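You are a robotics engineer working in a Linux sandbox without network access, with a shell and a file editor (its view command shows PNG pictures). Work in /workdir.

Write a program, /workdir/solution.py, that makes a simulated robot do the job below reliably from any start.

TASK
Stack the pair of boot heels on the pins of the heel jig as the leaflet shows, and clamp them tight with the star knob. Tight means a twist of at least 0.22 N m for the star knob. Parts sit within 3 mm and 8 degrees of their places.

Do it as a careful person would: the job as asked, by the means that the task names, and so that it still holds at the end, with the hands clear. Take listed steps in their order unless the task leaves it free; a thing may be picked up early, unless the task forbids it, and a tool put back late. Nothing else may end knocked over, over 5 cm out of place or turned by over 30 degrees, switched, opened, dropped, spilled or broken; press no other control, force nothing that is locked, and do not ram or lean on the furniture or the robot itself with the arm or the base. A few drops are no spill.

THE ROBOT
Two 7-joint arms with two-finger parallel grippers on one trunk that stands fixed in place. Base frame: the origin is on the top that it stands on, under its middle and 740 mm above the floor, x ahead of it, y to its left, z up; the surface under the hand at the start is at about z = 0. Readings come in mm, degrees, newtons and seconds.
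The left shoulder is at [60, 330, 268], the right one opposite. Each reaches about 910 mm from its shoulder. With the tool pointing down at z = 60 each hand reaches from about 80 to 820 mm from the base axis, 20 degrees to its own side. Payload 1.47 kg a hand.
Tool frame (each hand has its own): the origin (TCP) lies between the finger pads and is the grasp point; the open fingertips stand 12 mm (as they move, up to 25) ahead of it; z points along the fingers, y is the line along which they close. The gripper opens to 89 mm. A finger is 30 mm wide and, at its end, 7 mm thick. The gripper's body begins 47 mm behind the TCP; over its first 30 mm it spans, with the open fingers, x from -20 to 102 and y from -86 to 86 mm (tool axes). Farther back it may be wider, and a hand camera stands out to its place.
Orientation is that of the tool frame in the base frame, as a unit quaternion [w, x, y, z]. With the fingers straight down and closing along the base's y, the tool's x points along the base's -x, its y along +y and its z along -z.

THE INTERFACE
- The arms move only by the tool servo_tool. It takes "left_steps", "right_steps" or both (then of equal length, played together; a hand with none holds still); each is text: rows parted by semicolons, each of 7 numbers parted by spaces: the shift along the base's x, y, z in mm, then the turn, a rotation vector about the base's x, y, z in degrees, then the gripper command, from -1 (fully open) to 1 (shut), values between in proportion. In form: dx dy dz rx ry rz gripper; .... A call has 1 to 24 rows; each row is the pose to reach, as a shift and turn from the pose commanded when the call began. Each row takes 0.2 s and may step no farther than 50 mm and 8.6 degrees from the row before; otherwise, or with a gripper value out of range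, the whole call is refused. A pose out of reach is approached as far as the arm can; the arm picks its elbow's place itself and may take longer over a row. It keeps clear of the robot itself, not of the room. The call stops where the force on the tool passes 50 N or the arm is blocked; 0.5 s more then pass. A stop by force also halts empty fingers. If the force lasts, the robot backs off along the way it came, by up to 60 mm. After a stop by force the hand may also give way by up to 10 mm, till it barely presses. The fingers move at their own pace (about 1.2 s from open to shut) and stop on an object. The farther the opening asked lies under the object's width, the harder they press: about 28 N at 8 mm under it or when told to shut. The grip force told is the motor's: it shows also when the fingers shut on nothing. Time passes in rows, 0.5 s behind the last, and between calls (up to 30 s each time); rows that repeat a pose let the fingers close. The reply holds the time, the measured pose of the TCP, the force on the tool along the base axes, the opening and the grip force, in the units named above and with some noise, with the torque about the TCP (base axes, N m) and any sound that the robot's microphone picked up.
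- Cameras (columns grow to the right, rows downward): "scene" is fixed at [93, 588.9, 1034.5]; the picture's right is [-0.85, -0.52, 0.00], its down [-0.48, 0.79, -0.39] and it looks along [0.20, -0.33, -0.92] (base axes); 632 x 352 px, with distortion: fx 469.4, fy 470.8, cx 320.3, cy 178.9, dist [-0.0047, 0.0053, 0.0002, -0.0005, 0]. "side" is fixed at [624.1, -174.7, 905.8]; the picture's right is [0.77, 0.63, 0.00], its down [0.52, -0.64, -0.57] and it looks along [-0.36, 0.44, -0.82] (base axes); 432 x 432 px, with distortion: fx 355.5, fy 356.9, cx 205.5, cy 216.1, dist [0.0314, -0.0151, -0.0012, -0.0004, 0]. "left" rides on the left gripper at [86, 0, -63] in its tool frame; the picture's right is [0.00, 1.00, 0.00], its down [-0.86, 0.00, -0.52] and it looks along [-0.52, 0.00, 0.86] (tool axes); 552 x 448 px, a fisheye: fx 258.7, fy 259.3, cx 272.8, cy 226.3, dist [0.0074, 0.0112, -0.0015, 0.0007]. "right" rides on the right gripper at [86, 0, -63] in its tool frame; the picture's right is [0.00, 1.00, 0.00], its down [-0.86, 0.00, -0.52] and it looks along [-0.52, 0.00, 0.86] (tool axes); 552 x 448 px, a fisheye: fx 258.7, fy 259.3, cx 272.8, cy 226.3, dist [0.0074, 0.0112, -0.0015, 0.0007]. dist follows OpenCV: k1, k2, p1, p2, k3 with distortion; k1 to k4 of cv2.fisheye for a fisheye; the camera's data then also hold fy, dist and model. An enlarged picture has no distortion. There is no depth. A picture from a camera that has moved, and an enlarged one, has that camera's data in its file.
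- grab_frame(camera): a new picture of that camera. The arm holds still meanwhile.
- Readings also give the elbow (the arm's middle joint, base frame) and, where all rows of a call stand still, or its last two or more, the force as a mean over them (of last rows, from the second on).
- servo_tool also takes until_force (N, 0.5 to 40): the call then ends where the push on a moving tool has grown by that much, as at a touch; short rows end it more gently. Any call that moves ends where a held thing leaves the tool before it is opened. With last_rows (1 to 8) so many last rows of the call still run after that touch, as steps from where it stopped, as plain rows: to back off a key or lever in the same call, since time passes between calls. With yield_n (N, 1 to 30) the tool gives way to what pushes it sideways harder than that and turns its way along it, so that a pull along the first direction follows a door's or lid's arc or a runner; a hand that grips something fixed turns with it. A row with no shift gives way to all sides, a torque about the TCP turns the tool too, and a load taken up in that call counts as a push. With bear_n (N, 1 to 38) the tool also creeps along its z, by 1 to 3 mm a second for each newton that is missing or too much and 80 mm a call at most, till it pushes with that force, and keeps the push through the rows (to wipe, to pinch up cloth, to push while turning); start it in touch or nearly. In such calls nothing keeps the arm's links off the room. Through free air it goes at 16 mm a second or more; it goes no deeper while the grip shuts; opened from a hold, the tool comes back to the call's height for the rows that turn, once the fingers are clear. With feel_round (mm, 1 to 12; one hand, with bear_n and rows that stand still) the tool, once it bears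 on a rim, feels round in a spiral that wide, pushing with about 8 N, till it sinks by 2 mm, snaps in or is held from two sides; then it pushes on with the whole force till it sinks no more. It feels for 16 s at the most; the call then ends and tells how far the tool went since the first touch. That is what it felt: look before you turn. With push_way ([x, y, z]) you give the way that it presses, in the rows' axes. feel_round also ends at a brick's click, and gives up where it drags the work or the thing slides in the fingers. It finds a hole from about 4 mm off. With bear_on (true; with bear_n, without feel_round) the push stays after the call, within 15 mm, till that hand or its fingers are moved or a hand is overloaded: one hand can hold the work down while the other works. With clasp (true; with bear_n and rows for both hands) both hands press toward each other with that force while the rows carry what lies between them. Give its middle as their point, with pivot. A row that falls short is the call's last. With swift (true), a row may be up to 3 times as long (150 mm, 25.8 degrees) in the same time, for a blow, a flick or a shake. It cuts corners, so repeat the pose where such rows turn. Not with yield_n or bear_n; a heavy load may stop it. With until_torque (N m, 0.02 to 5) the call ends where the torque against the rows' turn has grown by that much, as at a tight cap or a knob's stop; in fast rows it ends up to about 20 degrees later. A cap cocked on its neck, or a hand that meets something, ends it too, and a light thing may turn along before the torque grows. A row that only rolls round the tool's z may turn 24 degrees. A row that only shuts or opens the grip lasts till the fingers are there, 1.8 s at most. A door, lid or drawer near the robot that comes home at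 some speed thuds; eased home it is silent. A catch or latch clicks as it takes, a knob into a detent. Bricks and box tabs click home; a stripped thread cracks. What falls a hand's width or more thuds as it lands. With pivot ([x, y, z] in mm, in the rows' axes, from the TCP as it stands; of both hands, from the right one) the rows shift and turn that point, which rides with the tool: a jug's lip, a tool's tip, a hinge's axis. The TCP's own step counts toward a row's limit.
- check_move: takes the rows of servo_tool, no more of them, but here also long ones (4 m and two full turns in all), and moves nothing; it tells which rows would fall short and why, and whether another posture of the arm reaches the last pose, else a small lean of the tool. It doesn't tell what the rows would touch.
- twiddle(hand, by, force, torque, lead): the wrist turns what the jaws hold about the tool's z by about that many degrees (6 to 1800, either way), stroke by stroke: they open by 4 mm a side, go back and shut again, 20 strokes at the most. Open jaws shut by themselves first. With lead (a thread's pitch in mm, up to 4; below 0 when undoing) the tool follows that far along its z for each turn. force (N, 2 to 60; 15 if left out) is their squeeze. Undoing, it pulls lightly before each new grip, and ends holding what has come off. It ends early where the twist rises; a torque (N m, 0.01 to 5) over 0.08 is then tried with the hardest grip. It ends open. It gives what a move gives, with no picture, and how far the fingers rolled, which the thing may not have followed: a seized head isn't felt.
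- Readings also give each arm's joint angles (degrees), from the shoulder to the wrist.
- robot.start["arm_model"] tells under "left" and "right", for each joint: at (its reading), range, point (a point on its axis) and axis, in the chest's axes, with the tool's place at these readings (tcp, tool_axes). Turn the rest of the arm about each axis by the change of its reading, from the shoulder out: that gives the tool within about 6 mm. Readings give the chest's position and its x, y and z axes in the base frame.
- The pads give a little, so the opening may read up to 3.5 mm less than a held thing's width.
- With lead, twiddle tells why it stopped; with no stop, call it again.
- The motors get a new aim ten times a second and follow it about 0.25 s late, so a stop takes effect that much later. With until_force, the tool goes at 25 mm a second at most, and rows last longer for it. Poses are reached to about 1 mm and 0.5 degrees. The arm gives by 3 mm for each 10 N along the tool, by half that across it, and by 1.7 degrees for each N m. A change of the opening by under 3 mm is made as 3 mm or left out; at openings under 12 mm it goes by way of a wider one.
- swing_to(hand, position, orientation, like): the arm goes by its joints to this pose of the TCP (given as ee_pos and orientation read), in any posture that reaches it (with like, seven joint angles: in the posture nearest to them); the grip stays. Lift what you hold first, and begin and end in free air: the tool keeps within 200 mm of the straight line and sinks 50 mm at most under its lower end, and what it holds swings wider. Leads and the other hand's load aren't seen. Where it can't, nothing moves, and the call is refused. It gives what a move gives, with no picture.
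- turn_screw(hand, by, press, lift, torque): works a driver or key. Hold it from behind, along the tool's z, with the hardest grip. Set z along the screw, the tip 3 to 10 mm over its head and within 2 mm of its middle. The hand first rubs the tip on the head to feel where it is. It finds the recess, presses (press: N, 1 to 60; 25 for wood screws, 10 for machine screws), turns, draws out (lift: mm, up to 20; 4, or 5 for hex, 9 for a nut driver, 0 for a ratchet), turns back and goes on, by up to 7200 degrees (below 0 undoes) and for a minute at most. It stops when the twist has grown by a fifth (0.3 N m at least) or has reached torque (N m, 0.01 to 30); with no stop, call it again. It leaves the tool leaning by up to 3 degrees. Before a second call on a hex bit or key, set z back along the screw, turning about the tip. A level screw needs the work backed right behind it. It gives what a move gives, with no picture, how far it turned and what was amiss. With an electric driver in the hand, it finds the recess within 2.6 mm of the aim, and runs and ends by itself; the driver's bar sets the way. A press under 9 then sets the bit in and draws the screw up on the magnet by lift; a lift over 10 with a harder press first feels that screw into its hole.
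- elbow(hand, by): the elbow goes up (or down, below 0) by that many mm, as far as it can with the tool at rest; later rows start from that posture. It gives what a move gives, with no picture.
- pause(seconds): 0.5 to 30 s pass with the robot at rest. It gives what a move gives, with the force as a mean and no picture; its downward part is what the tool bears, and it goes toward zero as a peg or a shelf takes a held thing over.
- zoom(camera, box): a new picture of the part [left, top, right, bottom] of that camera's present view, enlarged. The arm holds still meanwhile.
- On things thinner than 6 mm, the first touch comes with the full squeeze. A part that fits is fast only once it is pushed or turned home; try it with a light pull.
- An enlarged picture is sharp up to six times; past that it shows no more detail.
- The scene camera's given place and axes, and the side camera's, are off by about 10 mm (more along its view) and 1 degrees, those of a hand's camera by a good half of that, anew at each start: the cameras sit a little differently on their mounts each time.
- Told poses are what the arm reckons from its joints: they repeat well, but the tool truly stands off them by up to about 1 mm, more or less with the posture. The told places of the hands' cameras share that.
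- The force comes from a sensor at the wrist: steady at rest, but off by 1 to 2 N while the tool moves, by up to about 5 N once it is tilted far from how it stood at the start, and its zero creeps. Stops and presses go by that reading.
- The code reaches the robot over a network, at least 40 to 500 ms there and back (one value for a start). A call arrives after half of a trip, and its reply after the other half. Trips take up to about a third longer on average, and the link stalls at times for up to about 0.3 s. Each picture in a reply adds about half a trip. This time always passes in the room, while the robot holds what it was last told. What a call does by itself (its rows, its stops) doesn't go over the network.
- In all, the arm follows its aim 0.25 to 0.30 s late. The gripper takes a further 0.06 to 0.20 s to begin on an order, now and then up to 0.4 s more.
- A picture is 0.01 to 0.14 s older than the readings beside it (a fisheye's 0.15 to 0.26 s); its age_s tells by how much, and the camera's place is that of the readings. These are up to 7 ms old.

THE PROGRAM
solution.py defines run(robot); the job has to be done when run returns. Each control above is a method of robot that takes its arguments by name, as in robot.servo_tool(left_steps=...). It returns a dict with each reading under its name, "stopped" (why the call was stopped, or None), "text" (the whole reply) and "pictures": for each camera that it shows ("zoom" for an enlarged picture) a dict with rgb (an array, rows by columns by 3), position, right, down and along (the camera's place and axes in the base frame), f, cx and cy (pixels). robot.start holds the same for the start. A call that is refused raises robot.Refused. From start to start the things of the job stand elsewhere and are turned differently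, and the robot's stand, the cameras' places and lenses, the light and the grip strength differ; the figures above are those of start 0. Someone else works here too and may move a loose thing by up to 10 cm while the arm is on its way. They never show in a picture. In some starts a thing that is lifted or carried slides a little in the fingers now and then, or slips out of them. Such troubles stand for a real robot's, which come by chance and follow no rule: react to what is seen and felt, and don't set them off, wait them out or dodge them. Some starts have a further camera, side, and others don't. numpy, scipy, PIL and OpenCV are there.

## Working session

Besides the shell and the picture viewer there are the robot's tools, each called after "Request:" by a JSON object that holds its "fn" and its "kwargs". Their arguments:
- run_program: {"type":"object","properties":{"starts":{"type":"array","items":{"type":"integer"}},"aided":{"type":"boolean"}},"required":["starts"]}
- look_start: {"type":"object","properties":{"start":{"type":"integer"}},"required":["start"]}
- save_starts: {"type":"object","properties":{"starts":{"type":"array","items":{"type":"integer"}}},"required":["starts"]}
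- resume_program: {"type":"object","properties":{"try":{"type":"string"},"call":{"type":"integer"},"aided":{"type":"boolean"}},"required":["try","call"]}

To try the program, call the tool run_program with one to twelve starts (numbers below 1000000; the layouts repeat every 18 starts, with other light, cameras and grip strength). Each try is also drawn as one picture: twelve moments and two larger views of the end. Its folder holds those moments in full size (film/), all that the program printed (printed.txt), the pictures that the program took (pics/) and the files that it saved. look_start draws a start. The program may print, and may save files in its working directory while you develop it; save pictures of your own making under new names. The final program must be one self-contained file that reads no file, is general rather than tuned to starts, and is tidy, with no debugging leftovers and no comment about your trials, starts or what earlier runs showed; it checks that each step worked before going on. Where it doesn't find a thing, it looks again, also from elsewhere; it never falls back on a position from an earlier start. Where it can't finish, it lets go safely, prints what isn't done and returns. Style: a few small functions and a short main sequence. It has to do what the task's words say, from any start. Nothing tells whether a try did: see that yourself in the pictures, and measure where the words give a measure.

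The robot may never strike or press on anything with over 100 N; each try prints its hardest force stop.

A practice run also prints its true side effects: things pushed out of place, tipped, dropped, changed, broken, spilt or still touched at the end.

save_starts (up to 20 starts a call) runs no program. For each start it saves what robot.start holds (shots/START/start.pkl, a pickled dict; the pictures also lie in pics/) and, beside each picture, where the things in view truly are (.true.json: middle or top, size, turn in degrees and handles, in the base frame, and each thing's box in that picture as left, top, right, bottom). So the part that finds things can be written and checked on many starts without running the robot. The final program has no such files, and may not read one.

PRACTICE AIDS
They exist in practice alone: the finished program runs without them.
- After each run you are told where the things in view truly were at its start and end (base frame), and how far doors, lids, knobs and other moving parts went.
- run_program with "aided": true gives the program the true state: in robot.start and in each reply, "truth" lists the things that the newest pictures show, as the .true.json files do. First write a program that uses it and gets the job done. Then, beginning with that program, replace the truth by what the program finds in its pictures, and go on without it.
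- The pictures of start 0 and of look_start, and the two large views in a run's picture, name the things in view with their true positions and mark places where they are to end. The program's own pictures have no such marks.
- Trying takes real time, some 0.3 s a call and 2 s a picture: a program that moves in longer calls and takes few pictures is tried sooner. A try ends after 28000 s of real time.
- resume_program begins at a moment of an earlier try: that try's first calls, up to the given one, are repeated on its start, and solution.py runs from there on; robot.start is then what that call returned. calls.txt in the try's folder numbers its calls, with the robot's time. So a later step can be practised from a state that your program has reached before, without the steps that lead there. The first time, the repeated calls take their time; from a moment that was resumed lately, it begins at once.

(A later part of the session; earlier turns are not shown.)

```bash
cd /workdir && sed -n 760,1100p solution.py
```

```text
def holds(part, grip, tilts=(0, 6, 12, 17, 21, 26)):
    """The tool's poses on the part for this grip: every heading that suits it, upright or tilted."""
    return [pointing_down(grip.x, 0, part.grip_z + 15 * np.sin(np.radians(tilt)), grip.heading + heading, tilt)
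            @ at(z=-fingertip(grip.width)) for heading in np.arange(0, 360, min(part.symmetry, 180)) for tilt in tilts]


def clears_stud(tool, width):
    """Whether the fingers, at this pose in the jig's frame, can let go without touching the stud."""
    stud = carry(np.linalg.inv(tool), [[0, 0, z] for z in np.linspace(JIG_TOP, STUD_TOP, 12)])
    boxes = np.array(finger_boxes(width + 6, margin=0))
    outside = np.maximum(boxes.min(1) - stud[:, None], stud[:, None] - boxes.max(1)).clip(0)
    return np.linalg.norm(outside, axis=-1).min() > 4.5


def crowding(seen, part, width, hold):
    """The share of the room beside the part, where the fingers go, that shows edges of other things."""
    view = seen.view
    edges = np.linalg.norm(edge_field(view.image, 1.0), axis=2)
    outline = view.pixels(extent(alone(part), seen.pose, 5))
    cv2.fillConvexPoly(edges, cv2.convexHull(outline.round().astype(np.int32)), 0)
    room = [[x, side * (width / 2 + y), 5] for x in range(-18, 19, 3) for y in range(0, 25, 3) for side in (-1, 1)]
    return (sample(edges, view.pixels(carry(seen.pose @ levelled(hold, 0), room))) > 0.5).mean()


def hazards(bench, tool, width):
    """What speaks against a pose of the tool: the stud, the leaflet, which leans back, the columns, past failures."""
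    if carry(tool, CAMERA)[:, 2].min() < 35 or not clears_stud(np.linalg.inv(bench.jig) @ tool, width):
        return np.inf
    corners = carry(tool, np.vstack([*finger_boxes(width + 12, margin=0), CAMERA, WRIST]))
    cost = max(0, (corners[:, 0] - 0.55 * corners[:, 2]).max() - bench.jig[0, 3] - 150)
    cost += sum(max(0, 235 - hand.radius(tool @ at(*WRIST))) for hand in bench.hands)
    alike = [abs(wrap(yaw_of(tool) - yaw_of(other), 180)) < 20 and apart(tool, other) < 18 for other in bench.failed]
    return cost + 150 * sum(alike)


def drawbacks(bench, part, seen, grip, hold):
    """What speaks against a hold: hazards, tilt, and things that lie close by."""
    tool = seen.pose @ hold
    cost = hazards(bench, tool, grip.width)
    cost += 100 * (grip != part.grips[0]) + (lean_of(hold) + lean_of(tool)) * (0.5 if part in LIFTS else 1.5)
    return cost + (20 * (abs(yaw_of(hold)) > 135) if part in LIFTS else 200 * crowding(seen, part, grip.width, hold))


def plans(bench, part, seen, seat):
    """All the ways to bring the part to its seat."""
    found = []
    for grip, hold in ((grip, hold) for grip in part.grips for hold in holds(part, grip)):
        tool, cost = seen.pose @ hold, drawbacks(bench, part, seen, grip, hold)
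        seats = [seat @ at(yaw=yaw) for yaw in np.arange(0, 360, part.symmetry)]
        seats = [pose for pose in seats if clears_stud(pose @ hold, grip.width)]
        for hand in bench.hands:
            usable = [pose for pose in seats if hand.reaches(bench.jig @ pose @ hold)]
            if usable and cost < np.inf and hand.reaches(tool) and hand.reaches(at_height(tool, CRUISE)):
                best = min(usable, key=lambda pose: abs(hand.roll(bench.jig @ pose @ hold)))
                roll = abs(hand.roll(tool)) + abs(hand.roll(bench.jig @ best @ hold))
                found.append(Plan(cost + roll / 60 + 19 * (hand.side == "left"), hand, grip.width, hold, best))
    return found


def fallen_holds(part, pose):
    """The width to grip and the tool's poses that take a fallen part, with the camera on the side of its top."""
    if pose[2, 2] < -0.7:    # the knob on its back: by its hub, to be tipped over any two of its lobes
        width, point = np.ptp(HUB.rim[:, 0]), carry(pose, [0, 0, 6])
        ways = product(yaw_of(pose) + np.arange(30, 390, 60), [26])
    else:
        width, point = np.ptp(part.rim[:, 0]), carry(pose, [0, 0, part.height - part.wall / 2]) - [0, 0, 6]
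        ways = product([np.degrees(np.arctan2(pose[1, 2], pose[0, 2]))], [0, -20])
    return width, [pointing_down(*point, heading, tilt) @ at(z=-fingertip(width)) for heading, tilt in ways]


def turning_plans(bench, part, pose):
    """All the ways to turn a fallen part towards upright and set it down where it came from."""
    (width, takings), home, found = fallen_holds(part, pose), bench.homes.get(part, pose), []
    for hand, taking, heading in product(bench.hands, takings, range(0, 360, 45)):
        putting = pointing_down(*home[:2, 3], 8, heading, -54) @ at(z=-fingertip(width))
        cost = sum(hazards(bench, tool, width) + abs(hand.roll(tool)) / 20 for tool in (taking, putting))
        cost += lean_of(taking) + max(0, 170 - carry(putting, WRIST)[0]) + 19 * (hand.side == "left")
        if cost < np.inf and all(hand.reaches(at(z=up) @ tool) for tool in (taking, putting) for up in (0, 90)):
            hold = np.linalg.inv(pose) @ taking
            found.append(Plan(cost, hand, width, hold, np.linalg.inv(bench.jig) @ putting @ np.linalg.inv(hold)))
    return found


def choose(bench, part, pose, options):
    """The best of the plans that the arm can follow; its hand is then at work, open and above the part."""
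    for plan in sorted(options, key=lambda plan: plan.cost):
        take(bench, plan.hand)
        if plan.hand.can_get_to(pose @ plan.hold):
            plan.hand.travel(pose @ plan.hold)
            plan.hand.set_opening(plan.width + 12)
            return plan
    raise Trouble(f"the {part.name} is out of reach")


# ---------------------------------------------------------------- taking and placing

def grasp(part, pose, plan):
    """Close the fingers on the part; gives its pose in the tool's frame.

    The fingertips move ahead as they shut, so the hand feels for the ground below its hold and draws back."""
    hand, hold = plan.hand, plan.hold
    above = at(z=part.height + 10 - hold[2, 3] + fingertip(plan.width)) @ hold
    hand.go(at_height(pose @ above, CRUISE))
    if hand.feel(pose @ above, force=6) > 3:
        raise Trouble(f"something is in the way above the {part.name}")
    pose = examine(hand, part, pose, 3)
    hand.go(pose @ above, within=0.6)
    if hand.feel(pose @ at(z=-3) @ hold, force=5) + part.grip_z > part.height - 1:
        raise Trouble(f"something is in the way beside the {part.name}")
    hand.go(at(*3 * pose[:3, 2]) @ hand.pose)
    hand.set_opening(0)
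    hand.source = hand.pose
    if abs(hand.opening - plan.width) > 4:
        raise Trouble(f"the fingers missed the {part.name}")
    return np.linalg.inv(hand.pose) @ pose


def turn_up(bench, part, pose):
    """Take a fallen part, turn it towards upright as far as the hand can lean, and set it down again."""
    plan = choose(bench, part, pose, turning_plans(bench, part, pose))
    hand, taking, putting = plan.hand, pose @ plan.hold, bench.jig @ plan.seat @ plan.hold
    bench.failed.append(taking)
    if hand.feel(taking, force=5) > 6:
        raise Trouble(f"something is in the way beside the {part.name}")
    hand.set_opening(0)
    hand.source, bench.failed[-1] = hand.pose, putting
    hand.travel(putting)
    if hand.feel(putting, force=4) > 35:
        raise Trouble(f"the {part.name} could not be set down")
    let_go(hand)
    bench.failed.clear()
    bench.rejected.clear()


def fetch(bench, part, seat):
    """Find the part and take it; gives the plan and the part's pose in the tool's frame."""
    seen = find(bench, part, seat)
    if has_fallen(seen.pose):
        turn_up(bench, part, seen.pose)
        raise Trouble(f"the {part.name} had fallen over")
    bench.rejected.append(seen.pose)
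    for reach in (12, 6):    # a part that turns out to lie tipped needs a second plan
        plan = choose(bench, part, seen.pose, plans(bench, part, seen, seat))
        seen = seen._replace(pose=examine(plan.hand, part, seen.pose, reach))
        if lean_of(seen.pose) < 1:
            break
    bench.rejected.pop()
    bench.failed.append(seen.pose @ plan.hold)
    held = grasp(part, seen.pose, plan)
    bench.failed.pop()
    bench.homes.setdefault(part, seen.pose)
    return plan, held


def let_go(hand):
    if hand.grip == 1:
        hand.set_opening(hand.opening + 7)
    hand.go(at_height(hand.pose, max(CRUISE, hand.pose[2, 3])))


def put_back(hand):
    """Set down what the hand still holds where it took it, and get clear."""
    hand.read(hand.robot.pause(seconds=1.5))
    if hand.grip == 1 and hand.opening > 3 and gap(hand.pose, hand.source) > 3:
        with suppress(Trouble):
            hand.travel(hand.source)
            hand.feel(hand.source, force=8)
    with suppress(Trouble):
        let_go(hand)


def look_in_hand(hand, part, held):
    """The part's pose in the tool's frame: it may have slid, and rubber is narrower in the grip."""
    view, tips = hand.look(extent(alone(part), hand.pose @ held, 12)), at(z=fingertip(hand.opening) - 6)
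    doubt = (3, 3, 3, 4, 4, 2, *part.give * held[1, :2])
    poses = [hand.pose @ tips @ at(pitch=pitch) @ np.linalg.inv(tips) @ held for pitch in range(-12, 13, 3)]
    slid = locate(view, alone(part), poses, grid(9, 0, 7.5, 1.5) @ hand.pose[:3, :3].T, doubt)
    seen = best_first([fit(view, alone(part), hand.pose @ held, doubt), slid])[0]
    if seen.score < 0.5:
        raise Trouble(f"the {part.name} does not show between the fingers")
    return np.linalg.inv(hand.pose) @ seen.pose


def sight_jig(bench, hand):
    """The jig's pose as the camera sees it from here, which takes the arm's own error out."""
    pieces = bench.uppermost()
    seen = fit(hand.look(extent(pieces, hand.jig, 6)), pieces, hand.jig, (2, 2, 2, 0.3, 0.3, 1))
    return levelled(seen.pose, seen.pose[2, 3]) if seen.score > 0.5 else hand.jig


def lowered(hand, held, pose):
    """The tool's pose that sets the part down at pose, or as low as the fingertips allow."""
    tool = pose @ np.linalg.inv(held)
    tips = carry(tool, [[x, 0, fingertip(hand.opening)] for x in (-15, 15)])[:, 2].min()
    return at(z=max(0, pose[2, 3] + 0.6 - tips)) @ tool


def thread_on(bench, hand, part, held, seat):
    """Lower the part over the pins or the stud, down to its seat."""
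    entry = PIN_TOP if part in LIFTS else STUD_TOP
    caught = PIN_TOP + 4 if part is PLATE else entry - 3
    over = hand.jig @ seat @ np.linalg.inv(held)
    hand.travel(next((at(x) @ over for x in (-90, 90) if part is PLATE and hand.reaches(at(x) @ over)), over))
    jig = sight_jig(bench, hand)
    hand.travel(over)
    for _ in range(3):
        hand.go(jig @ at_height(seat, entry + 12) @ np.linalg.inv(held))
        held = look_in_hand(hand, part, held)
        if not clears_stud(seat @ np.linalg.inv(held), hand.opening):
            raise Trouble(f"the {part.name} has slid in the fingers")
        hand.go(jig @ at_height(seat, entry + 3) @ np.linalg.inv(held), within=0.3)
        hand.feel(lowered(hand, held, jig @ seat), force=8)
        if (np.linalg.inv(jig) @ hand.pose @ held)[2, 3] > caught and hand.opening > 3:
            hand.play([hand.pose] * 2, bear_n=8, feel_round=4, push_way=[0, 0, -1])
        if (np.linalg.inv(jig) @ hand.pose @ held)[2, 3] < caught:
            return
    raise Trouble(f"the {part.name} does not go down")


def is_seated(part, plan):
    """Whether the part shows in its seat, from where the hand let go or else from a second place."""
    hand, pose = plan.hand, plan.hand.jig @ plan.seat
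    for viewpoint in (pose @ plan.hold, hand.jig @ pointing_down(-20, plan.seat[1, 3], 150, 0)):
        hand.travel(viewpoint)
        view = hand.look(extent(alone(part), pose, 8))
        seen = fit(view, alone(part), pose, (1, 1, 1, 0.5, 0.5, 2, *part.give * plan.hold[:2, 1]))
        in_place = apart(seen.pose, pose) < 2.5 and abs(seen.pose[2, 3] - pose[2, 3]) < 3
        itself = has_colour(view, part, seen.pose, table_colour(hand.first_view))    # and not the layer below
        if seen.score > 0.6 and in_place and itself and stands_out(view, part, seen.pose):
            return True
    return False


def stack(bench, part, seat):
    """Bring the part to its seat; after a mishap, look for it anew. Gives the plan that did it."""
    bench.rejected, bench.failed, bench.mishaps, plan = [], [], [], None
    for _ in range(16):
        try:
            plan, held = fetch(bench, part, seat)
            thread_on(bench, plan.hand, part, held, plan.seat)
            let_go(plan.hand)
        except Missing:
            raise
        except Trouble as trouble:
            print(f"Looking again: {trouble}.")
            bench.mishaps.append(bench.at_work.pose)
            put_back(bench.at_work)
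        if plan and plan.hand is bench.at_work and is_seated(part, plan):
            bench.placed.append((part, plan.seat))
            return plan
        bench.views.clear()
    raise Trouble(f"the {part.name} could not be put in its place")


# ---------------------------------------------------------------- clamping

def tighten(hand):
    """Turn the knob on in small steps till it resists enough; tells whether it does."""
    unloaded, twists = hand.moment[2], []
    hand.set_opening(0)
    while len(twists) < 5 or np.median(twists[-5:]) < TIGHT and len(twists) < 25:
        hand.play([hand.pose @ at(yaw=1.5)] * 3, until_torque=0.8)
        twists.append(hand.moment[2] - unloaded)
    hand.set_opening(hand.opening + 20)
    return np.median(twists[-5:]) >= TIGHT


def clamp(plan):
    """Screw the knob, which sits on the stud, down onto the spacer till it is tight."""
    hand, grip = plan.hand, KNOB.grips[0]
    yaw = yaw_of(examine(hand, KNOB, hand.jig @ plan.seat, 3)) - yaw_of(hand.jig)
    knob = hand.jig @ at(z=plan.seat[2, 3], yaw=yaw)
    hold = min(holds(KNOB, grip, tilts=[0]), key=lambda hold: abs(hand.roll(knob @ hold)))
    hand.set_opening(grip.width + 20)
    hand.travel(knob @ hold)
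    hand.feel(knob @ hold, force=6)
    for _ in range(7):
        reply = hand.read(hand.robot.twiddle(hand=hand.side, by=1800, lead=PITCH, torque=TIGHT))
        if reply["stopped"] and tighten(hand):
            break
    else:
        raise Trouble("the star knob did not come tight")
    yaw = yaw_of(np.linalg.inv(hand.jig) @ hand.pose @ np.linalg.inv(hold))
    let_go(hand)
    if not is_seated(KNOB, plan._replace(hold=hold, seat=at(z=SPACER_TOP, yaw=yaw))):
        raise Trouble("the star knob is stiff, but does not show down on the spacer")


def run(robot):
    bench = Bench(robot)
    steps, z = [], JIG_TOP
    for part in LIFTS:
        steps += [(part, at(0, y, z)) for y in HEEL_Y.values()]
        z += part.height
    steps += [(PLATE, at(z=z, yaw=90)), (SPACER, at(z=z + PLATE.height)), (KNOB, at(z=STUD_TOP - LEAD_IN))]
    try:
        find_jig(bench)
        for part, seat in steps:
            plan = stack(bench, part, seat)
        clamp(plan)
        print("Both heels are stacked and clamped tight.")
    except (Trouble, robot.Refused) as trouble:
        undone = [f"put on the {part.name}" for part, _ in steps[len(bench.placed):]] + ["tighten the star knob"]
        print(f"Stopped: {trouble}. Still to do: {', '.join(undone)}.")
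    with suppress(Trouble, robot.Refused):
        put_back(bench.at_work)
        bench.at_work.park()
```

Request:
{"fn": "run_program", "kwargs": {"starts": [96,97,98,99,100,101,102,103,104,105,106,107]}}

```text
start 96: the program ran to its end; ended at 699 s after 397 calls; force stops 0; side effects: none; picture: runs/044_start96/film.png
truly, at the start (base frame, mm): rubber top piece middle [241.0, 232.0, 25.0], turned -89.0 degrees; rubber top piece middle [191.0, -315.0, 25.0], turned -102.0 degrees; dark leather lift middle [156.0, 134.0, 24.0], turned -83.0 degrees; dark leather lift middle [214.0, -226.0, 24.0], turned -105.0 degrees; pale leather lift middle [149.0, 226.0, 24.0], turned -86.0 degrees; pale leather lift middle [280.0, -338.0, 24.0], turned -105.0 degrees; fibre seat lift middle [247.0, 141.0, 24.0], turned -86.0 degrees; fibre seat lift middle [303.0, -249.0, 24.0], turned -108.0 degrees; press plate middle [370.0, 2.0, 18.0], turned -64.0 degrees; brass spacer middle [418.0, -119.0, 5.0], turned -42.0 degrees; star knob middle [407.0, -199.0, 14.0], turned 15.0 degrees; heel leaflet middle [569.0, -96.0, 133.0], turned -91.0 degrees; wooden block middle [370.0, 2.0, 7.0], turned -64.0 degrees; lift board middle [198.0, 183.0, 11.0], turned -86.0 degrees; lift board middle [247.0, -282.0, 11.0], turned -105.0 degrees
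truly, at the end (base frame, mm): rubber top piece middle [269.0, -17.0, 15.0], turned -90.0 degrees; rubber top piece middle [269.0, -103.0, 16.0], turned -90.0 degrees; dark leather lift middle [269.0, -17.0, 22.0], turned -90.0 degrees; dark leather lift middle [269.0, -103.0, 22.0], turned -89.0 degrees; pale leather lift middle [269.0, -17.0, 28.0], turned -91.0 degrees; pale leather lift middle [268.0, -103.0, 28.0], turned -89.0 degrees; fibre seat lift middle [268.0, -17.0, 34.0], turned -91.0 degrees; fibre seat lift middle [268.0, -102.0, 34.0], turned -90.0 degrees; press plate middle [269.0, -59.0, 41.0], turned -90.0 degrees; brass spacer middle [268.0, -59.0, 50.0], turned -166.0 degrees; star knob middle [268.0, -60.0, 69.0], turned 69.0 degrees
Both heels are stacked and clamped tight.

start 97: the program ran to its end; ended at 760 s after 408 calls; force stops 0; side effects: none; picture: runs/044_start97/film.png
truly, at the start (base frame, mm): rubber top piece middle [274.0, 412.0, 25.0], turned -80.0 degrees; rubber top piece middle [351.0, -187.0, 25.0], turned -63.0 degrees; dark leather lift middle [205.0, 301.0, 24.0], turned -74.0 degrees; dark leather lift middle [313.0, -104.0, 24.0], turned -66.0 degrees; pale leather lift middle [184.0, 391.0, 24.0], turned -77.0 degrees; pale leather lift middle [434.0, -150.0, 24.0], turned -66.0 degrees; fibre seat lift middle [294.0, 322.0, 24.0], turned -77.0 degrees; fibre seat lift middle [396.0, -66.0, 24.0], turned -69.0 degrees; press plate middle [430.0, 147.0, 18.0], turned -81.0 degrees; brass spacer middle [187.0, -22.0, 5.0], turned 9.0 degrees; star knob middle [443.0, 312.0, 14.0], turned -156.0 degrees; heel leaflet middle [616.0, 104.0, 133.0], turned -92.0 degrees; wooden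 block middle [430.0, 147.0, 7.0], turned -81.0 degrees; lift board middle [239.0, 356.0, 11.0], turned -77.0 degrees; lift board middle [373.0, -127.0, 11.0], turned -66.0 degrees; die spring middle [421.0, -302.0, 31.0], turned 90.0 degrees
truly, at the end (base frame, mm): rubber top piece middle [319.0, 133.0, 15.0], turned -90.0 degrees; rubber top piece middle [319.0, 47.0, 16.0], turned -90.0 degrees; dark leather lift middle [319.0, 133.0, 22.0], turned -90.0 degrees; dark leather lift middle [319.0, 47.0, 22.0], turned -90.0 degrees; pale leather lift middle [318.0, 133.0, 28.0], turned -90.0 degrees; pale leather lift middle [318.0, 48.0, 28.0], turned -90.0 degrees; fibre seat lift middle [318.0, 133.0, 34.0], turned -90.0 degrees; fibre seat lift middle [318.0, 47.0, 34.0], turned -90.0 degrees; press plate middle [319.0, 91.0, 41.0], turned -90.0 degrees; brass spacer middle [319.0, 90.0, 50.0], turned 75.0 degrees; star knob middle [318.0, 90.0, 69.0], turned 60.0 degrees
Both heels are stacked and clamped tight.

start 98: the program ran to its end; ended at 710 s after 384 calls; force stops 0; side effects: none; picture: runs/044_start98/film.png
truly, at the start (base frame, mm): rubber top piece middle [307.0, 219.0, 25.0], turned -95.0 degrees; rubber top piece middle [227.0, -329.0, 25.0], turned -87.0 degrees; dark leather lift middle [212.0, 131.0, 24.0], turned -89.0 degrees; dark leather lift middle [226.0, -237.0, 24.0], turned -90.0 degrees; pale leather lift middle [215.0, 223.0, 24.0], turned -92.0 degrees; pale leather lift middle [319.0, -329.0, 24.0], turned -90.0 degrees; fibre seat lift middle [303.0, 127.0, 24.0], turned -92.0 degrees; fibre seat lift middle [318.0, -237.0, 24.0], turned -93.0 degrees; press plate middle [406.0,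 -27.0, 18.0], turned -93.0 degrees; brass spacer middle [401.0, -263.0, 5.0], turned 143.0 degrees; star knob middle [142.0, 11.0, 14.0], turned 29.0 degrees; heel leaflet middle [582.0, -60.0, 133.0], turned -90.0 degrees; wooden block middle [406.0, -27.0, 7.0], turned -93.0 degrees; lift board middle [259.0, 175.0, 11.0], turned -92.0 degrees; lift board middle [272.0, -283.0, 11.0], turned -90.0 degrees
truly, at the end (base frame, mm): rubber top piece middle [269.0, -16.0, 16.0], turned -90.0 degrees; rubber top piece middle [269.0, -103.0, 15.0], turned -89.0 degrees; dark leather lift middle [269.0, -16.0, 22.0], turned -90.0 degrees; dark leather lift middle [269.0, -103.0, 22.0], turned -89.0 degrees; pale leather lift middle [268.0, -17.0, 28.0], turned -90.0 degrees; pale leather lift middle [268.0, -103.0, 28.0], turned -90.0 degrees; fibre seat lift middle [268.0, -17.0, 34.0], turned -90.0 degrees; fibre seat lift middle [268.0, -103.0, 34.0], turned -90.0 degrees; press plate middle [268.0, -61.0, 41.0], turned -90.0 degrees; brass spacer middle [268.0, -60.0, 50.0], turned 62.0 degrees; star knob middle [268.0, -60.0, 68.0], turned -10.0 degrees
Both heels are stacked and clamped tight.

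start 99: the program ran to its end; ended at 836 s after 421 calls; force stops 0; side effects: none; picture: runs/044_start99/film.png
truly, at the start (base frame, mm): rubber top piece middle [411.0, 314.0, 25.0], turned -93.0 degrees; rubber top piece middle [232.0, -262.0, 25.0], turned -98.0 degrees; dark leather lift middle [319.0, 222.0, 24.0], turned -87.0 degrees; dark leather lift middle [250.0, -171.0, 24.0], turned -101.0 degrees; pale leather lift middle [319.0, 314.0, 24.0], turned -90.0 degrees; pale leather lift middle [322.0, -279.0, 24.0], turned -101.0 degrees; fibre seat lift middle [410.0, 222.0, 24.0], turned -90.0 degrees; fibre seat lift middle [339.0, -189.0, 24.0], turned -104.0 degrees; press plate middle [416.0, 82.0, 18.0], turned -85.0 degrees; brass spacer middle [90.0, 181.0, 5.0], turned 82.0 degrees; star knob middle [455.0, -52.0, 14.0], turned 68.0 degrees; lift board middle [364.0, 268.0, 11.0], turned -90.0 degrees; heel leaflet middle [612.0, -63.0, 133.0], turned -93.0 degrees; wooden block middle [416.0, 82.0, 7.0], turned -85.0 degrees
truly, at the end (base frame, mm): rubber top piece middle [318.0, 33.0, 16.0], turned -90.0 degrees; rubber top piece middle [319.0, -53.0, 15.0], turned -90.0 degrees; dark leather lift middle [319.0, 33.0, 22.0], turned -90.0 degrees; dark leather lift middle [319.0, -53.0, 22.0], turned -90.0 degrees; pale leather lift middle [318.0, 33.0, 28.0], turned -90.0 degrees; pale leather lift middle [318.0, -53.0, 28.0], turned -90.0 degrees; fibre seat lift middle [318.0, 33.0, 34.0], turned -90.0 degrees; fibre seat lift middle [318.0, -53.0, 34.0], turned -90.0 degrees; press plate middle [318.0, -9.0, 41.0], turned -90.0 degrees; brass spacer middle [318.0, -10.0, 50.0], turned -170.0 degrees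; star knob middle [318.0, -10.0, 68.0], turned -129.0 degrees
Both heels are stacked and clamped tight.

start 100: the program ran to its end; ended at 711 s after 406 calls; force stops 0; side effects: none; picture: runs/044_start100/film.png
truly, at the start (base frame, mm): rubber top piece middle [312.0, 330.0, 25.0], turned -68.0 degrees; rubber top piece middle [350.0, -296.0, 25.0], turned -74.0 degrees; dark leather lift middle [268.0, 208.0, 24.0], turned -62.0 degrees; dark leather lift middle [329.0, -206.0, 24.0], turned -77.0 degrees; pale leather lift middle [229.0, 291.0, 24.0], turned -65.0 degrees; pale leather lift middle [439.0, -275.0, 24.0], turned -77.0 degrees; fibre seat lift middle [351.0, 247.0, 24.0], turned -65.0 degrees; fibre seat lift middle [418.0, -185.0, 24.0], turned -80.0 degrees; press plate middle [436.0, 33.0, 18.0], turned -92.0 degrees; brass spacer middle [496.0, -56.0, 5.0], turned 159.0 degrees; star knob middle [91.0, -201.0, 14.0], turned -58.0 degrees; heel leaflet middle [626.0, -19.0, 133.0], turned -90.0 degrees; wooden block middle [436.0, 33.0, 7.0], turned -92.0 degrees; lift board middle [290.0, 269.0, 11.0], turned -65.0 degrees; lift board middle [384.0, -241.0, 11.0], turned -77.0 degrees
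truly, at the end (base frame, mm): rubber top piece middle [319.0, 33.0, 16.0], turned -90.0 degrees; rubber top piece middle [319.0, -53.0, 15.0], turned -90.0 degrees; dark leather lift middle [319.0, 33.0, 22.0], turned -90.0 degrees; dark leather lift middle [319.0, -53.0, 22.0], turned -90.0 degrees; pale leather lift middle [318.0, 33.0, 28.0], turned -90.0 degrees; pale leather lift middle [318.0, -53.0, 28.0], turned -90.0 degrees; fibre seat lift middle [318.0, 33.0, 34.0], turned -90.0 degrees; fibre seat lift middle [318.0, -53.0, 34.0], turned -90.0 degrees; press plate middle [318.0, -10.0, 41.0], turned -90.0 degrees; brass spacer middle [318.0, -10.0, 50.0], turned 45.0 degrees; star knob middle [318.0, -10.0, 68.0], turned -129.0 degrees
Both heels are stacked and clamped tight.

start 101: the program ran to its end; ended at 1485 s after 992 calls; force stops 0; side effects: none; picture: runs/044_start101/film.png
truly, at the start (base frame, mm): rubber top piece middle [460.0, 394.0, 25.0], turned -99.0 degrees; rubber top piece middle [163.0, -102.0, 25.0], turned -116.0 degrees; dark leather lift middle [359.0, 311.0, 24.0], turned -93.0 degrees; dark leather lift middle [208.0, -22.0, 24.0], turned -119.0 degrees; pale leather lift middle [368.0, 403.0, 24.0], turned -96.0 degrees; pale leather lift middle [243.0, -147.0, 24.0], turned -119.0 degrees; fibre seat lift middle [450.0, 302.0, 24.0], turned -96.0 degrees; fibre seat lift middle [288.0, -67.0, 24.0], turned -122.0 degrees; press plate middle [437.0, 154.0, 18.0], turned -96.0 degrees; brass spacer middle [126.0, 201.0, 5.0], turned -66.0 degrees; star knob middle [466.0, -26.0, 14.0], turned -96.0 degrees; lift board middle [409.0, 353.0, 11.0], turned -96.0 degrees; lift board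 middle [225.0, -84.0, 11.0], turned -119.0 degrees; wooden block middle [437.0, 154.0, 7.0], turned -96.0 degrees; heel leaflet middle [632.0, 90.0, 133.0], turned -90.0 degrees
truly, at the end (base frame, mm): rubber top piece middle [319.0, 133.0, 15.0], turned -90.0 degrees; rubber top piece middle [319.0, 47.0, 15.0], turned -90.0 degrees; dark leather lift middle [319.0, 133.0, 22.0], turned -90.0 degrees; dark leather lift middle [319.0, 47.0, 22.0], turned -90.0 degrees; pale leather lift middle [318.0, 133.0, 28.0], turned -90.0 degrees; fibre seat lift middle [318.0, 133.0, 34.0], turned -90.0 degrees; fibre seat lift middle [318.0, 47.0, 34.0], turned -90.0 degrees; press plate middle [319.0, 90.0, 41.0], turned -90.0 degrees; brass spacer middle [67.0, 239.0, 5.0], turned -63.0 degrees; star knob middle [466.0, -26.0, 14.0], turned -96.0 degrees
Looking again: the brass spacer is not where it was seen.
Looking again: the brass spacer is out of reach.
Looking again: the brass spacer is out of reach.
Looking again: the brass spacer is out of reach.
Looking again: the brass spacer is out of reach.
Looking again: the brass spacer is out of reach.
Looking again: the brass spacer is out of reach.
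Looking again: the brass spacer is out of reach.
Looking again: the brass spacer is out of reach.
Looking again: the brass spacer is out of reach.
Looking again: the brass spacer is out of reach.
Looking again: the brass spacer is out of reach.
Looking again: the brass spacer is out of reach.
Looking again: the brass spacer is out of reach.
Looking again: the brass spacer is out of reach.
Looking again: the brass spacer is out of reach.
Stopped: the brass spacer could not be put in its place. Still to do: put on the brass spacer, put on the star knob, tighten the star knob.

start 102: the program ran to its end; ended at 725 s after 389 calls; force stops 0; side effects: none; picture: runs/044_start102/film.png
truly, at the start (base frame, mm): rubber top piece middle [367.0, 276.0, 25.0], turned -90.0 degrees; rubber top piece middle [258.0, -274.0, 25.0], turned -92.0 degrees; dark leather lift middle [280.0, 179.0, 24.0], turned -84.0 degrees; dark leather lift middle [265.0, -182.0, 24.0], turned -95.0 degrees; pale leather lift middle [275.0, 270.0, 24.0], turned -87.0 degrees; pale leather lift middle [349.0, -281.0, 24.0], turned -95.0 degrees; fibre seat lift middle [372.0, 184.0, 24.0], turned -87.0 degrees; fibre seat lift middle [356.0, -190.0, 24.0], turned -98.0 degrees; press plate middle [421.0, 25.0, 18.0], turned -86.0 degrees; brass spacer middle [535.0, -247.0, 5.0], turned -167.0 degrees; star knob middle [475.0, -322.0, 14.0], turned -144.0 degrees; lift board middle [323.0, 227.0, 11.0], turned -87.0 degrees; heel leaflet middle [596.0, 37.0, 133.0], turned -93.0 degrees; wooden block middle [421.0, 25.0, 7.0], turned -86.0 degrees; lift board middle [307.0, -232.0, 11.0], turned -95.0 degrees
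truly, at the end (base frame, mm): rubber top piece middle [319.0, 33.0, 16.0], turned -90.0 degrees; rubber top piece middle [319.0, -53.0, 15.0], turned -90.0 degrees; dark leather lift middle [319.0, 33.0, 22.0], turned -90.0 degrees; dark leather lift middle [319.0, -53.0, 22.0], turned -90.0 degrees; pale leather lift middle [318.0, 33.0, 28.0], turned -90.0 degrees; pale leather lift middle [318.0, -53.0, 28.0], turned -92.0 degrees; fibre seat lift middle [318.0, 33.0, 34.0], turned -90.0 degrees; fibre seat lift middle [318.0, -53.0, 34.0], turned -92.0 degrees; press plate middle [317.0, -11.0, 41.0], turned -90.0 degrees; brass spacer middle [318.0, -11.0, 50.0], turned 105.0 degrees; star knob middle [318.0, -10.0, 68.0], turned -8.0 degrees
Both heels are stacked and clamped tight.

start 103: the program ran to its end; ended at 721 s after 407 calls; force stops 0; side effects: none; picture: runs/044_start103/film.png
truly, at the start (base frame, mm): rubber top piece middle [313.0, 333.0, 25.0], turned -91.0 degrees; rubber top piece middle [220.0, -257.0, 25.0], turned -84.0 degrees; dark leather lift middle [224.0, 238.0, 24.0], turned -85.0 degrees; dark leather lift middle [215.0, -166.0, 24.0], turned -87.0 degrees; pale leather lift middle [221.0, 330.0, 24.0], turned -88.0 degrees; pale leather lift middle [312.0, -253.0, 24.0], turned -87.0 degrees; fibre seat lift middle [316.0, 241.0, 24.0], turned -88.0 degrees; fibre seat lift middle [307.0, -161.0, 24.0], turned -90.0 degrees; press plate middle [373.0, 78.0, 18.0], turned -95.0 degrees; brass spacer middle [194.0, -64.0, 5.0], turned 50.0 degrees; star knob middle [384.0, -48.0, 14.0], turned -56.0 degrees; heel leaflet middle [575.0, 8.0, 133.0], turned -87.0 degrees; wooden block middle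 [373.0, 78.0, 7.0], turned -95.0 degrees; lift board middle [268.0, 286.0, 11.0], turned -88.0 degrees
truly, at the end (base frame, mm): rubber top piece middle [269.0, 83.0, 16.0], turned -90.0 degrees; rubber top piece middle [269.0, -3.0, 15.0], turned -90.0 degrees; dark leather lift middle [268.0, 83.0, 22.0], turned -90.0 degrees; dark leather lift middle [269.0, -3.0, 22.0], turned -90.0 degrees; pale leather lift middle [268.0, 83.0, 28.0], turned -90.0 degrees; pale leather lift middle [268.0, -3.0, 28.0], turned -90.0 degrees; fibre seat lift middle [268.0, 83.0, 34.0], turned -90.0 degrees; fibre seat lift middle [268.0, -3.0, 34.0], turned -90.0 degrees; press plate middle [268.0, 39.0, 41.0], turned -90.0 degrees; brass spacer middle [267.0, 40.0, 50.0], turned 75.0 degrees; star knob middle [268.0, 40.0, 68.0], turned 173.0 degrees
Both heels are stacked and clamped tight.

start 104: the program ran to its end; ended at 815 s after 420 calls; force stops 0; side effects: none; picture: runs/044_start104/film.png
truly, at the start (base frame, mm): rubber top piece middle [207.0, 210.0, 25.0], turned -79.0 degrees; rubber top piece middle [249.0, -340.0, 25.0], turned -88.0 degrees; dark leather lift middle [140.0, 98.0, 24.0], turned -73.0 degrees; dark leather lift middle [251.0, -248.0, 24.0], turned -91.0 degrees; pale leather lift middle [118.0, 187.0, 24.0], turned -76.0 degrees; pale leather lift middle [340.0, -342.0, 24.0], turned -91.0 degrees; fibre seat lift middle [229.0, 120.0, 24.0], turned -76.0 degrees; fibre seat lift middle [342.0, -250.0, 24.0], turned -94.0 degrees; press plate middle [367.0, -29.0, 18.0], turned -89.0 degrees; brass spacer middle [92.0, -52.0, 5.0], turned -138.0 degrees; star knob middle [369.0, -148.0, 14.0], turned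 14.0 degrees; heel leaflet middle [579.0, -90.0, 133.0], turned -88.0 degrees; wooden block middle [367.0, -29.0, 7.0], turned -89.0 degrees; lift board middle [295.0, -295.0, 11.0], turned -91.0 degrees; lift board middle [173.0, 154.0, 11.0], turned -76.0 degrees
truly, at the end (base frame, mm): rubber top piece middle [269.0, -17.0, 16.0], turned -90.0 degrees; rubber top piece middle [269.0, -103.0, 15.0], turned -90.0 degrees; dark leather lift middle [269.0, -17.0, 22.0], turned -90.0 degrees; dark leather lift middle [269.0, -103.0, 22.0], turned -90.0 degrees; pale leather lift middle [268.0, -17.0, 28.0], turned -90.0 degrees; pale leather lift middle [268.0, -103.0, 28.0], turned -90.0 degrees; fibre seat lift middle [268.0, -17.0, 34.0], turned -90.0 degrees; fibre seat lift middle [268.0, -103.0, 34.0], turned -90.0 degrees; press plate middle [269.0, -60.0, 41.0], turned -90.0 degrees; brass spacer middle [269.0, -60.0, 50.0], turned -34.0 degrees; star knob middle [268.0, -60.0, 68.0], turned 38.0 degrees
Looking again: the brass spacer is not where it was seen.
Both heels are stacked and clamped tight.

start 105: the program ran to its end; ended at 669 s after 377 calls; force stops 0; side effects: none; picture: runs/044_start105/film.png
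truly, at the start (base frame, mm): rubber top piece middle [324.0, 294.0, 25.0], turned -104.0 degrees; rubber top piece middle [291.0, -278.0, 25.0], turned -94.0 degrees; dark leather lift middle [216.0, 221.0, 24.0], turned -98.0 degrees; dark leather lift middle [303.0, -187.0, 24.0], turned -97.0 degrees; pale leather lift middle [234.0, 311.0, 24.0], turned -101.0 degrees; pale leather lift middle [382.0, -290.0, 24.0], turned -97.0 degrees; fibre seat lift middle [306.0, 204.0, 24.0], turned -101.0 degrees; fibre seat lift middle [393.0, -199.0, 24.0], turned -100.0 degrees; press plate middle [446.0, -39.0, 18.0], turned -110.0 degrees; brass spacer middle [420.0, 191.0, 5.0], turned 64.0 degrees; star knob middle [209.0, 46.0, 14.0], turned -140.0 degrees; heel leaflet middle [618.0, 14.0, 133.0], turned -87.0 degrees; wooden block middle [446.0, -39.0, 7.0], turned -110.0 degrees; lift board middle [270.0, 258.0, 11.0], turned -101.0 degrees; lift board middle [342.0, -239.0, 11.0], turned -97.0 degrees
truly, at the end (base frame, mm): rubber top piece middle [319.0, 33.0, 16.0], turned -90.0 degrees; rubber top piece middle [319.0, -53.0, 15.0], turned -90.0 degrees; dark leather lift middle [319.0, 33.0, 22.0], turned -90.0 degrees; dark leather lift middle [318.0, -53.0, 22.0], turned -90.0 degrees; pale leather lift middle [318.0, 33.0, 28.0], turned -90.0 degrees; pale leather lift middle [318.0, -53.0, 28.0], turned -90.0 degrees; fibre seat lift middle [318.0, 33.0, 34.0], turned -90.0 degrees; fibre seat lift middle [318.0, -53.0, 34.0], turned -91.0 degrees; press plate middle [318.0, -11.0, 41.0], turned -90.0 degrees; brass spacer middle [318.0, -11.0, 50.0], turned -60.0 degrees; star knob middle [318.0, -10.0, 68.0], turned -131.0 degrees
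Both heels are stacked and clamped tight.

start 106: the program ran to its end; ended at 748 s after 393 calls; force stops 0; side effects: none; picture: runs/044_start106/film.png
truly, at the start (base frame, mm): rubber top piece middle [313.0, 256.0, 25.0], turned -122.0 degrees; rubber top piece middle [249.0, -305.0, 25.0], turned -77.0 degrees; dark leather lift middle [188.0, 220.0, 24.0], turned -116.0 degrees; dark leather lift middle [233.0, -214.0, 24.0], turned -80.0 degrees; pale leather lift middle [232.0, 300.0, 24.0], turned -119.0 degrees; pale leather lift middle [339.0, -289.0, 24.0], turned -80.0 degrees; fibre seat lift middle [269.0, 176.0, 24.0], turned -119.0 degrees; fibre seat lift middle [323.0, -198.0, 24.0], turned -83.0 degrees; press plate middle [442.0, 108.0, 18.0], turned -96.0 degrees; brass spacer middle [242.0, -103.0, 5.0], turned 71.0 degrees; star knob middle [438.0, -132.0, 14.0], turned 14.0 degrees; heel leaflet middle [618.0, -29.0, 133.0], turned -93.0 degrees; wooden block middle [442.0, 108.0, 7.0], turned -96.0 degrees; lift board middle [250.0, 238.0, 11.0], turned -119.0 degrees
truly, at the end (base frame, mm): rubber top piece middle [319.0, 33.0, 16.0], turned -90.0 degrees; rubber top piece middle [319.0, -53.0, 15.0], turned -91.0 degrees; dark leather lift middle [319.0, 33.0, 22.0], turned -90.0 degrees; dark leather lift middle [319.0, -53.0, 22.0], turned -91.0 degrees; pale leather lift middle [319.0, 33.0, 28.0], turned -90.0 degrees; pale leather lift middle [318.0, -53.0, 28.0], turned -90.0 degrees; fibre seat lift middle [318.0, 33.0, 34.0], turned -90.0 degrees; fibre seat lift middle [318.0, -53.0, 34.0], turned -90.0 degrees; press plate middle [319.0, -10.0, 41.0], turned -90.0 degrees; brass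 spacer middle [318.0, -11.0, 50.0], turned 137.0 degrees; star knob middle [318.0, -10.0, 68.0], turned -171.0 degrees
Both heels are stacked and clamped tight.

start 107: the program ran to its end; ended at 665 s after 384 calls; force stops 0; side effects: none; picture: runs/044_start107/film.png
truly, at the start (base frame, mm): rubber top piece middle [290.0, 264.0, 25.0], turned -82.0 degrees; rubber top piece middle [262.0, -305.0, 25.0], turned -78.0 degrees; dark leather lift middle [217.0, 156.0, 24.0], turned -76.0 degrees; dark leather lift middle [248.0, -214.0, 24.0], turned -81.0 degrees; pale leather lift middle [199.0, 246.0, 24.0], turned -79.0 degrees; pale leather lift middle [353.0, -291.0, 24.0], turned -81.0 degrees; fibre seat lift middle [306.0, 173.0, 24.0], turned -79.0 degrees; fibre seat lift middle [339.0, -200.0, 24.0], turned -84.0 degrees; press plate middle [438.0, 4.0, 18.0], turned -110.0 degrees; brass spacer middle [140.0, -84.0, 5.0], turned 8.0 degrees; star knob middle [465.0, -134.0, 14.0], turned 45.0 degrees; heel leaflet middle [626.0, -29.0, 133.0], turned -91.0 degrees; lift board middle [252.0, 210.0, 11.0], turned -79.0 degrees; wooden block middle [438.0, 4.0, 7.0], turned -110.0 degrees
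truly, at the end (base frame, mm): rubber top piece middle [319.0, 33.0, 16.0], turned -90.0 degrees; rubber top piece middle [319.0, -53.0, 15.0], turned -90.0 degrees; dark leather lift middle [319.0, 33.0, 22.0], turned -90.0 degrees; dark leather lift middle [319.0, -53.0, 22.0], turned -90.0 degrees; pale leather lift middle [319.0, 33.0, 28.0], turned -90.0 degrees; pale leather lift middle [318.0, -53.0, 28.0], turned -90.0 degrees; fibre seat lift middle [318.0, 33.0, 34.0], turned -90.0 degrees; fibre seat lift middle [318.0, -53.0, 34.0], turned -90.0 degrees; press plate middle [319.0, -10.0, 41.0], turned -90.0 degrees; brass spacer middle [319.0, -10.0, 50.0], turned 9.0 degrees; star knob middle [318.0, -10.0, 68.0], turned -127.0 degrees
Both heels are stacked and clamped tight.
```

View /workdir/runs/044_start101/film.png

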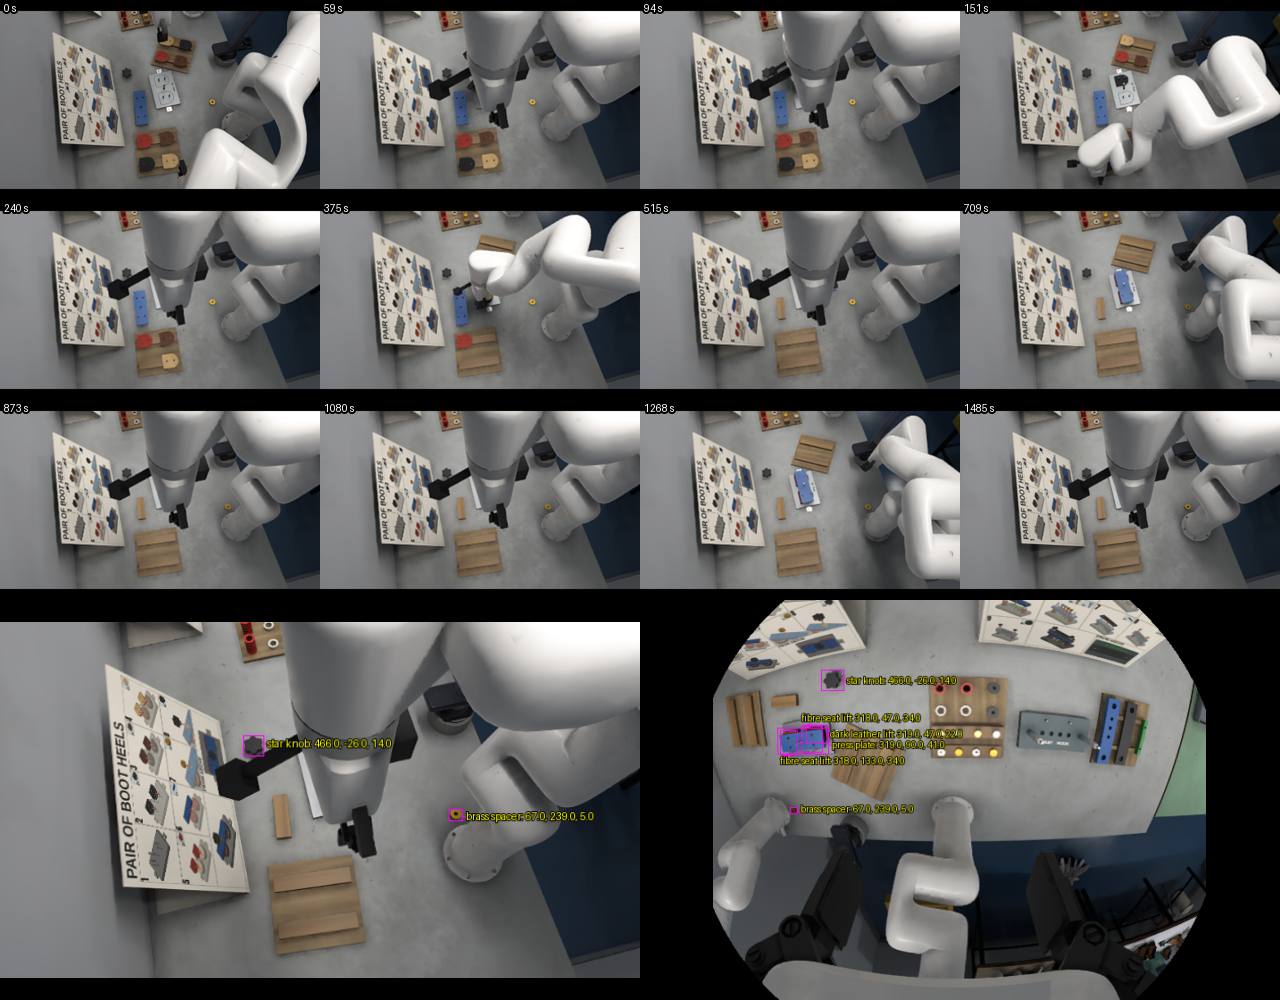

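View /workdir/runs/044_start107/film.png

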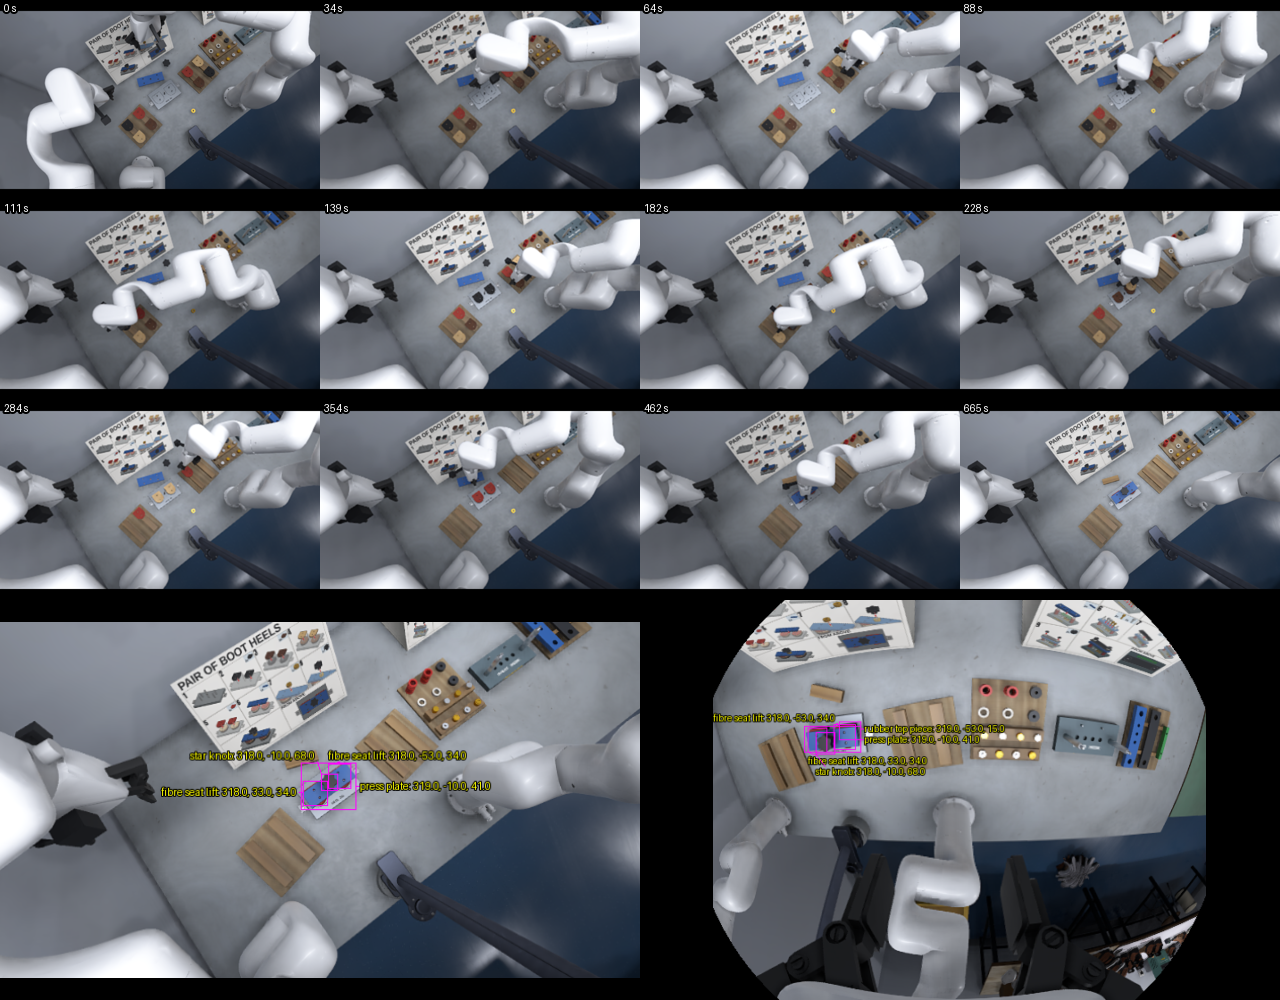

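```bash
cd /workdir && ls runs/044_start101 && sed -n 315,420p runs/044_start101/calls.txt | cut -c1-260; ls src; cat mk.sh
```

```text
calls.txt
film
film.png
pics
printed.txt
solution.py
315 522.1 s zoom
316 523.7 s servo_tool
317 525.0 s servo_tool
318 526.4 s servo_tool
319 527.8 s servo_tool
320 530.1 s servo_tool
321 531.6 s servo_tool
322 533.1 s servo_tool
323 534.5 s pause
324 534.9 s zoom
325 538.3 s check_move
326 542.7 s swing_to
327 544.4 s servo_tool
328 545.8 s pause
329 546.1 s zoom
330 551.2 s servo_tool
331 552.5 s pause
332 552.9 s zoom
333 556.5 s pause
334 558.2 s servo_tool
335 560.3 s swing_to
336 562.4 s servo_tool
337 562.8 s grab_frame
338 565.1 s swing_to
339 565.4 s grab_frame
340 570.2 s swing_to
341 570.6 s grab_frame
342 573.0 s swing_to
343 573.3 s grab_frame
344 575.3 s swing_to
345 575.6 s grab_frame
346 577.5 s swing_to
347 577.9 s grab_frame
348 582.2 s swing_to
349 582.5 s grab_frame
350 585.8 s check_move
351 586.3 s check_move
352 586.6 s check_move
353 587.0 s check_move
354 587.4 s check_move
355 587.7 s check_move
356 588.1 s check_move
357 588.4 s check_move
358 588.8 s check_move
359 589.2 s check_move
360 589.6 s check_move
361 590.0 s check_move
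362 590.3 s check_move
363 590.7 s check_move
364 591.0 s check_move
365 591.4 s check_move
366 591.8 s check_move
367 592.1 s check_move
368 592.5 s check_move
369 592.8 s check_move
370 593.2 s check_move
371 593.6 s check_move
372 594.0 s check_move
373 594.3 s check_move
374 594.7 s check_move
375 595.0 s check_move
376 595.4 s check_move
377 595.7 s check_move
378 596.1 s check_move
379 596.5 s check_move
380 596.9 s check_move
381 597.3 s check_move
382 597.7 s check_move
383 598.1 s check_move
384 598.4 s check_move
385 598.8 s check_move
386 599.1 s check_move
387 599.5 s check_move
388 599.8 s check_move
389 600.2 s check_move
390 600.7 s check_move
391 601.0 s check_move
392 601.4 s check_move
393 601.9 s check_move
394 602.3 s check_move
395 602.7 s check_move
396 603.1 s check_move
397 603.5 s check_move
398 603.8 s check_move
399 604.2 s check_move
400 604.7 s check_move
401 605.0 s check_move
402 605.4 s check_move
403 605.8 s check_move
404 606.1 s check_move
405 606.5 s check_move
406 606.8 s check_move
407 607.2 s check_move
408 607.6 s check_move
409 607.9 s check_move
410 610.3 s pause
411 612.8 s swing_to
412 613.2 s grab_frame
413 615.2 s swing_to
414 615.6 s grab_frame
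415 621.1 s swing_to
416 621.4 s grab_frame
417 624.1 s swing_to
418 624.6 s grab_frame
419 626.5 s swing_to
420 626.9 s grab_frame
collect.py
dbg.py
drop.py
drop2.py
exp.py
fall.py
falldata.py
knobx.py
p1.py
p2.py
p3.py
p4.py
p5.py
probe.py
reach.py
resume.py
resume2.py
cd /workdir; cat src/p[1-9].py ${1:+src/$1.py} ${2:+src/$2.py} > solution.py && python -c "import ast;ast.parse(open('solution.py').read())"
```

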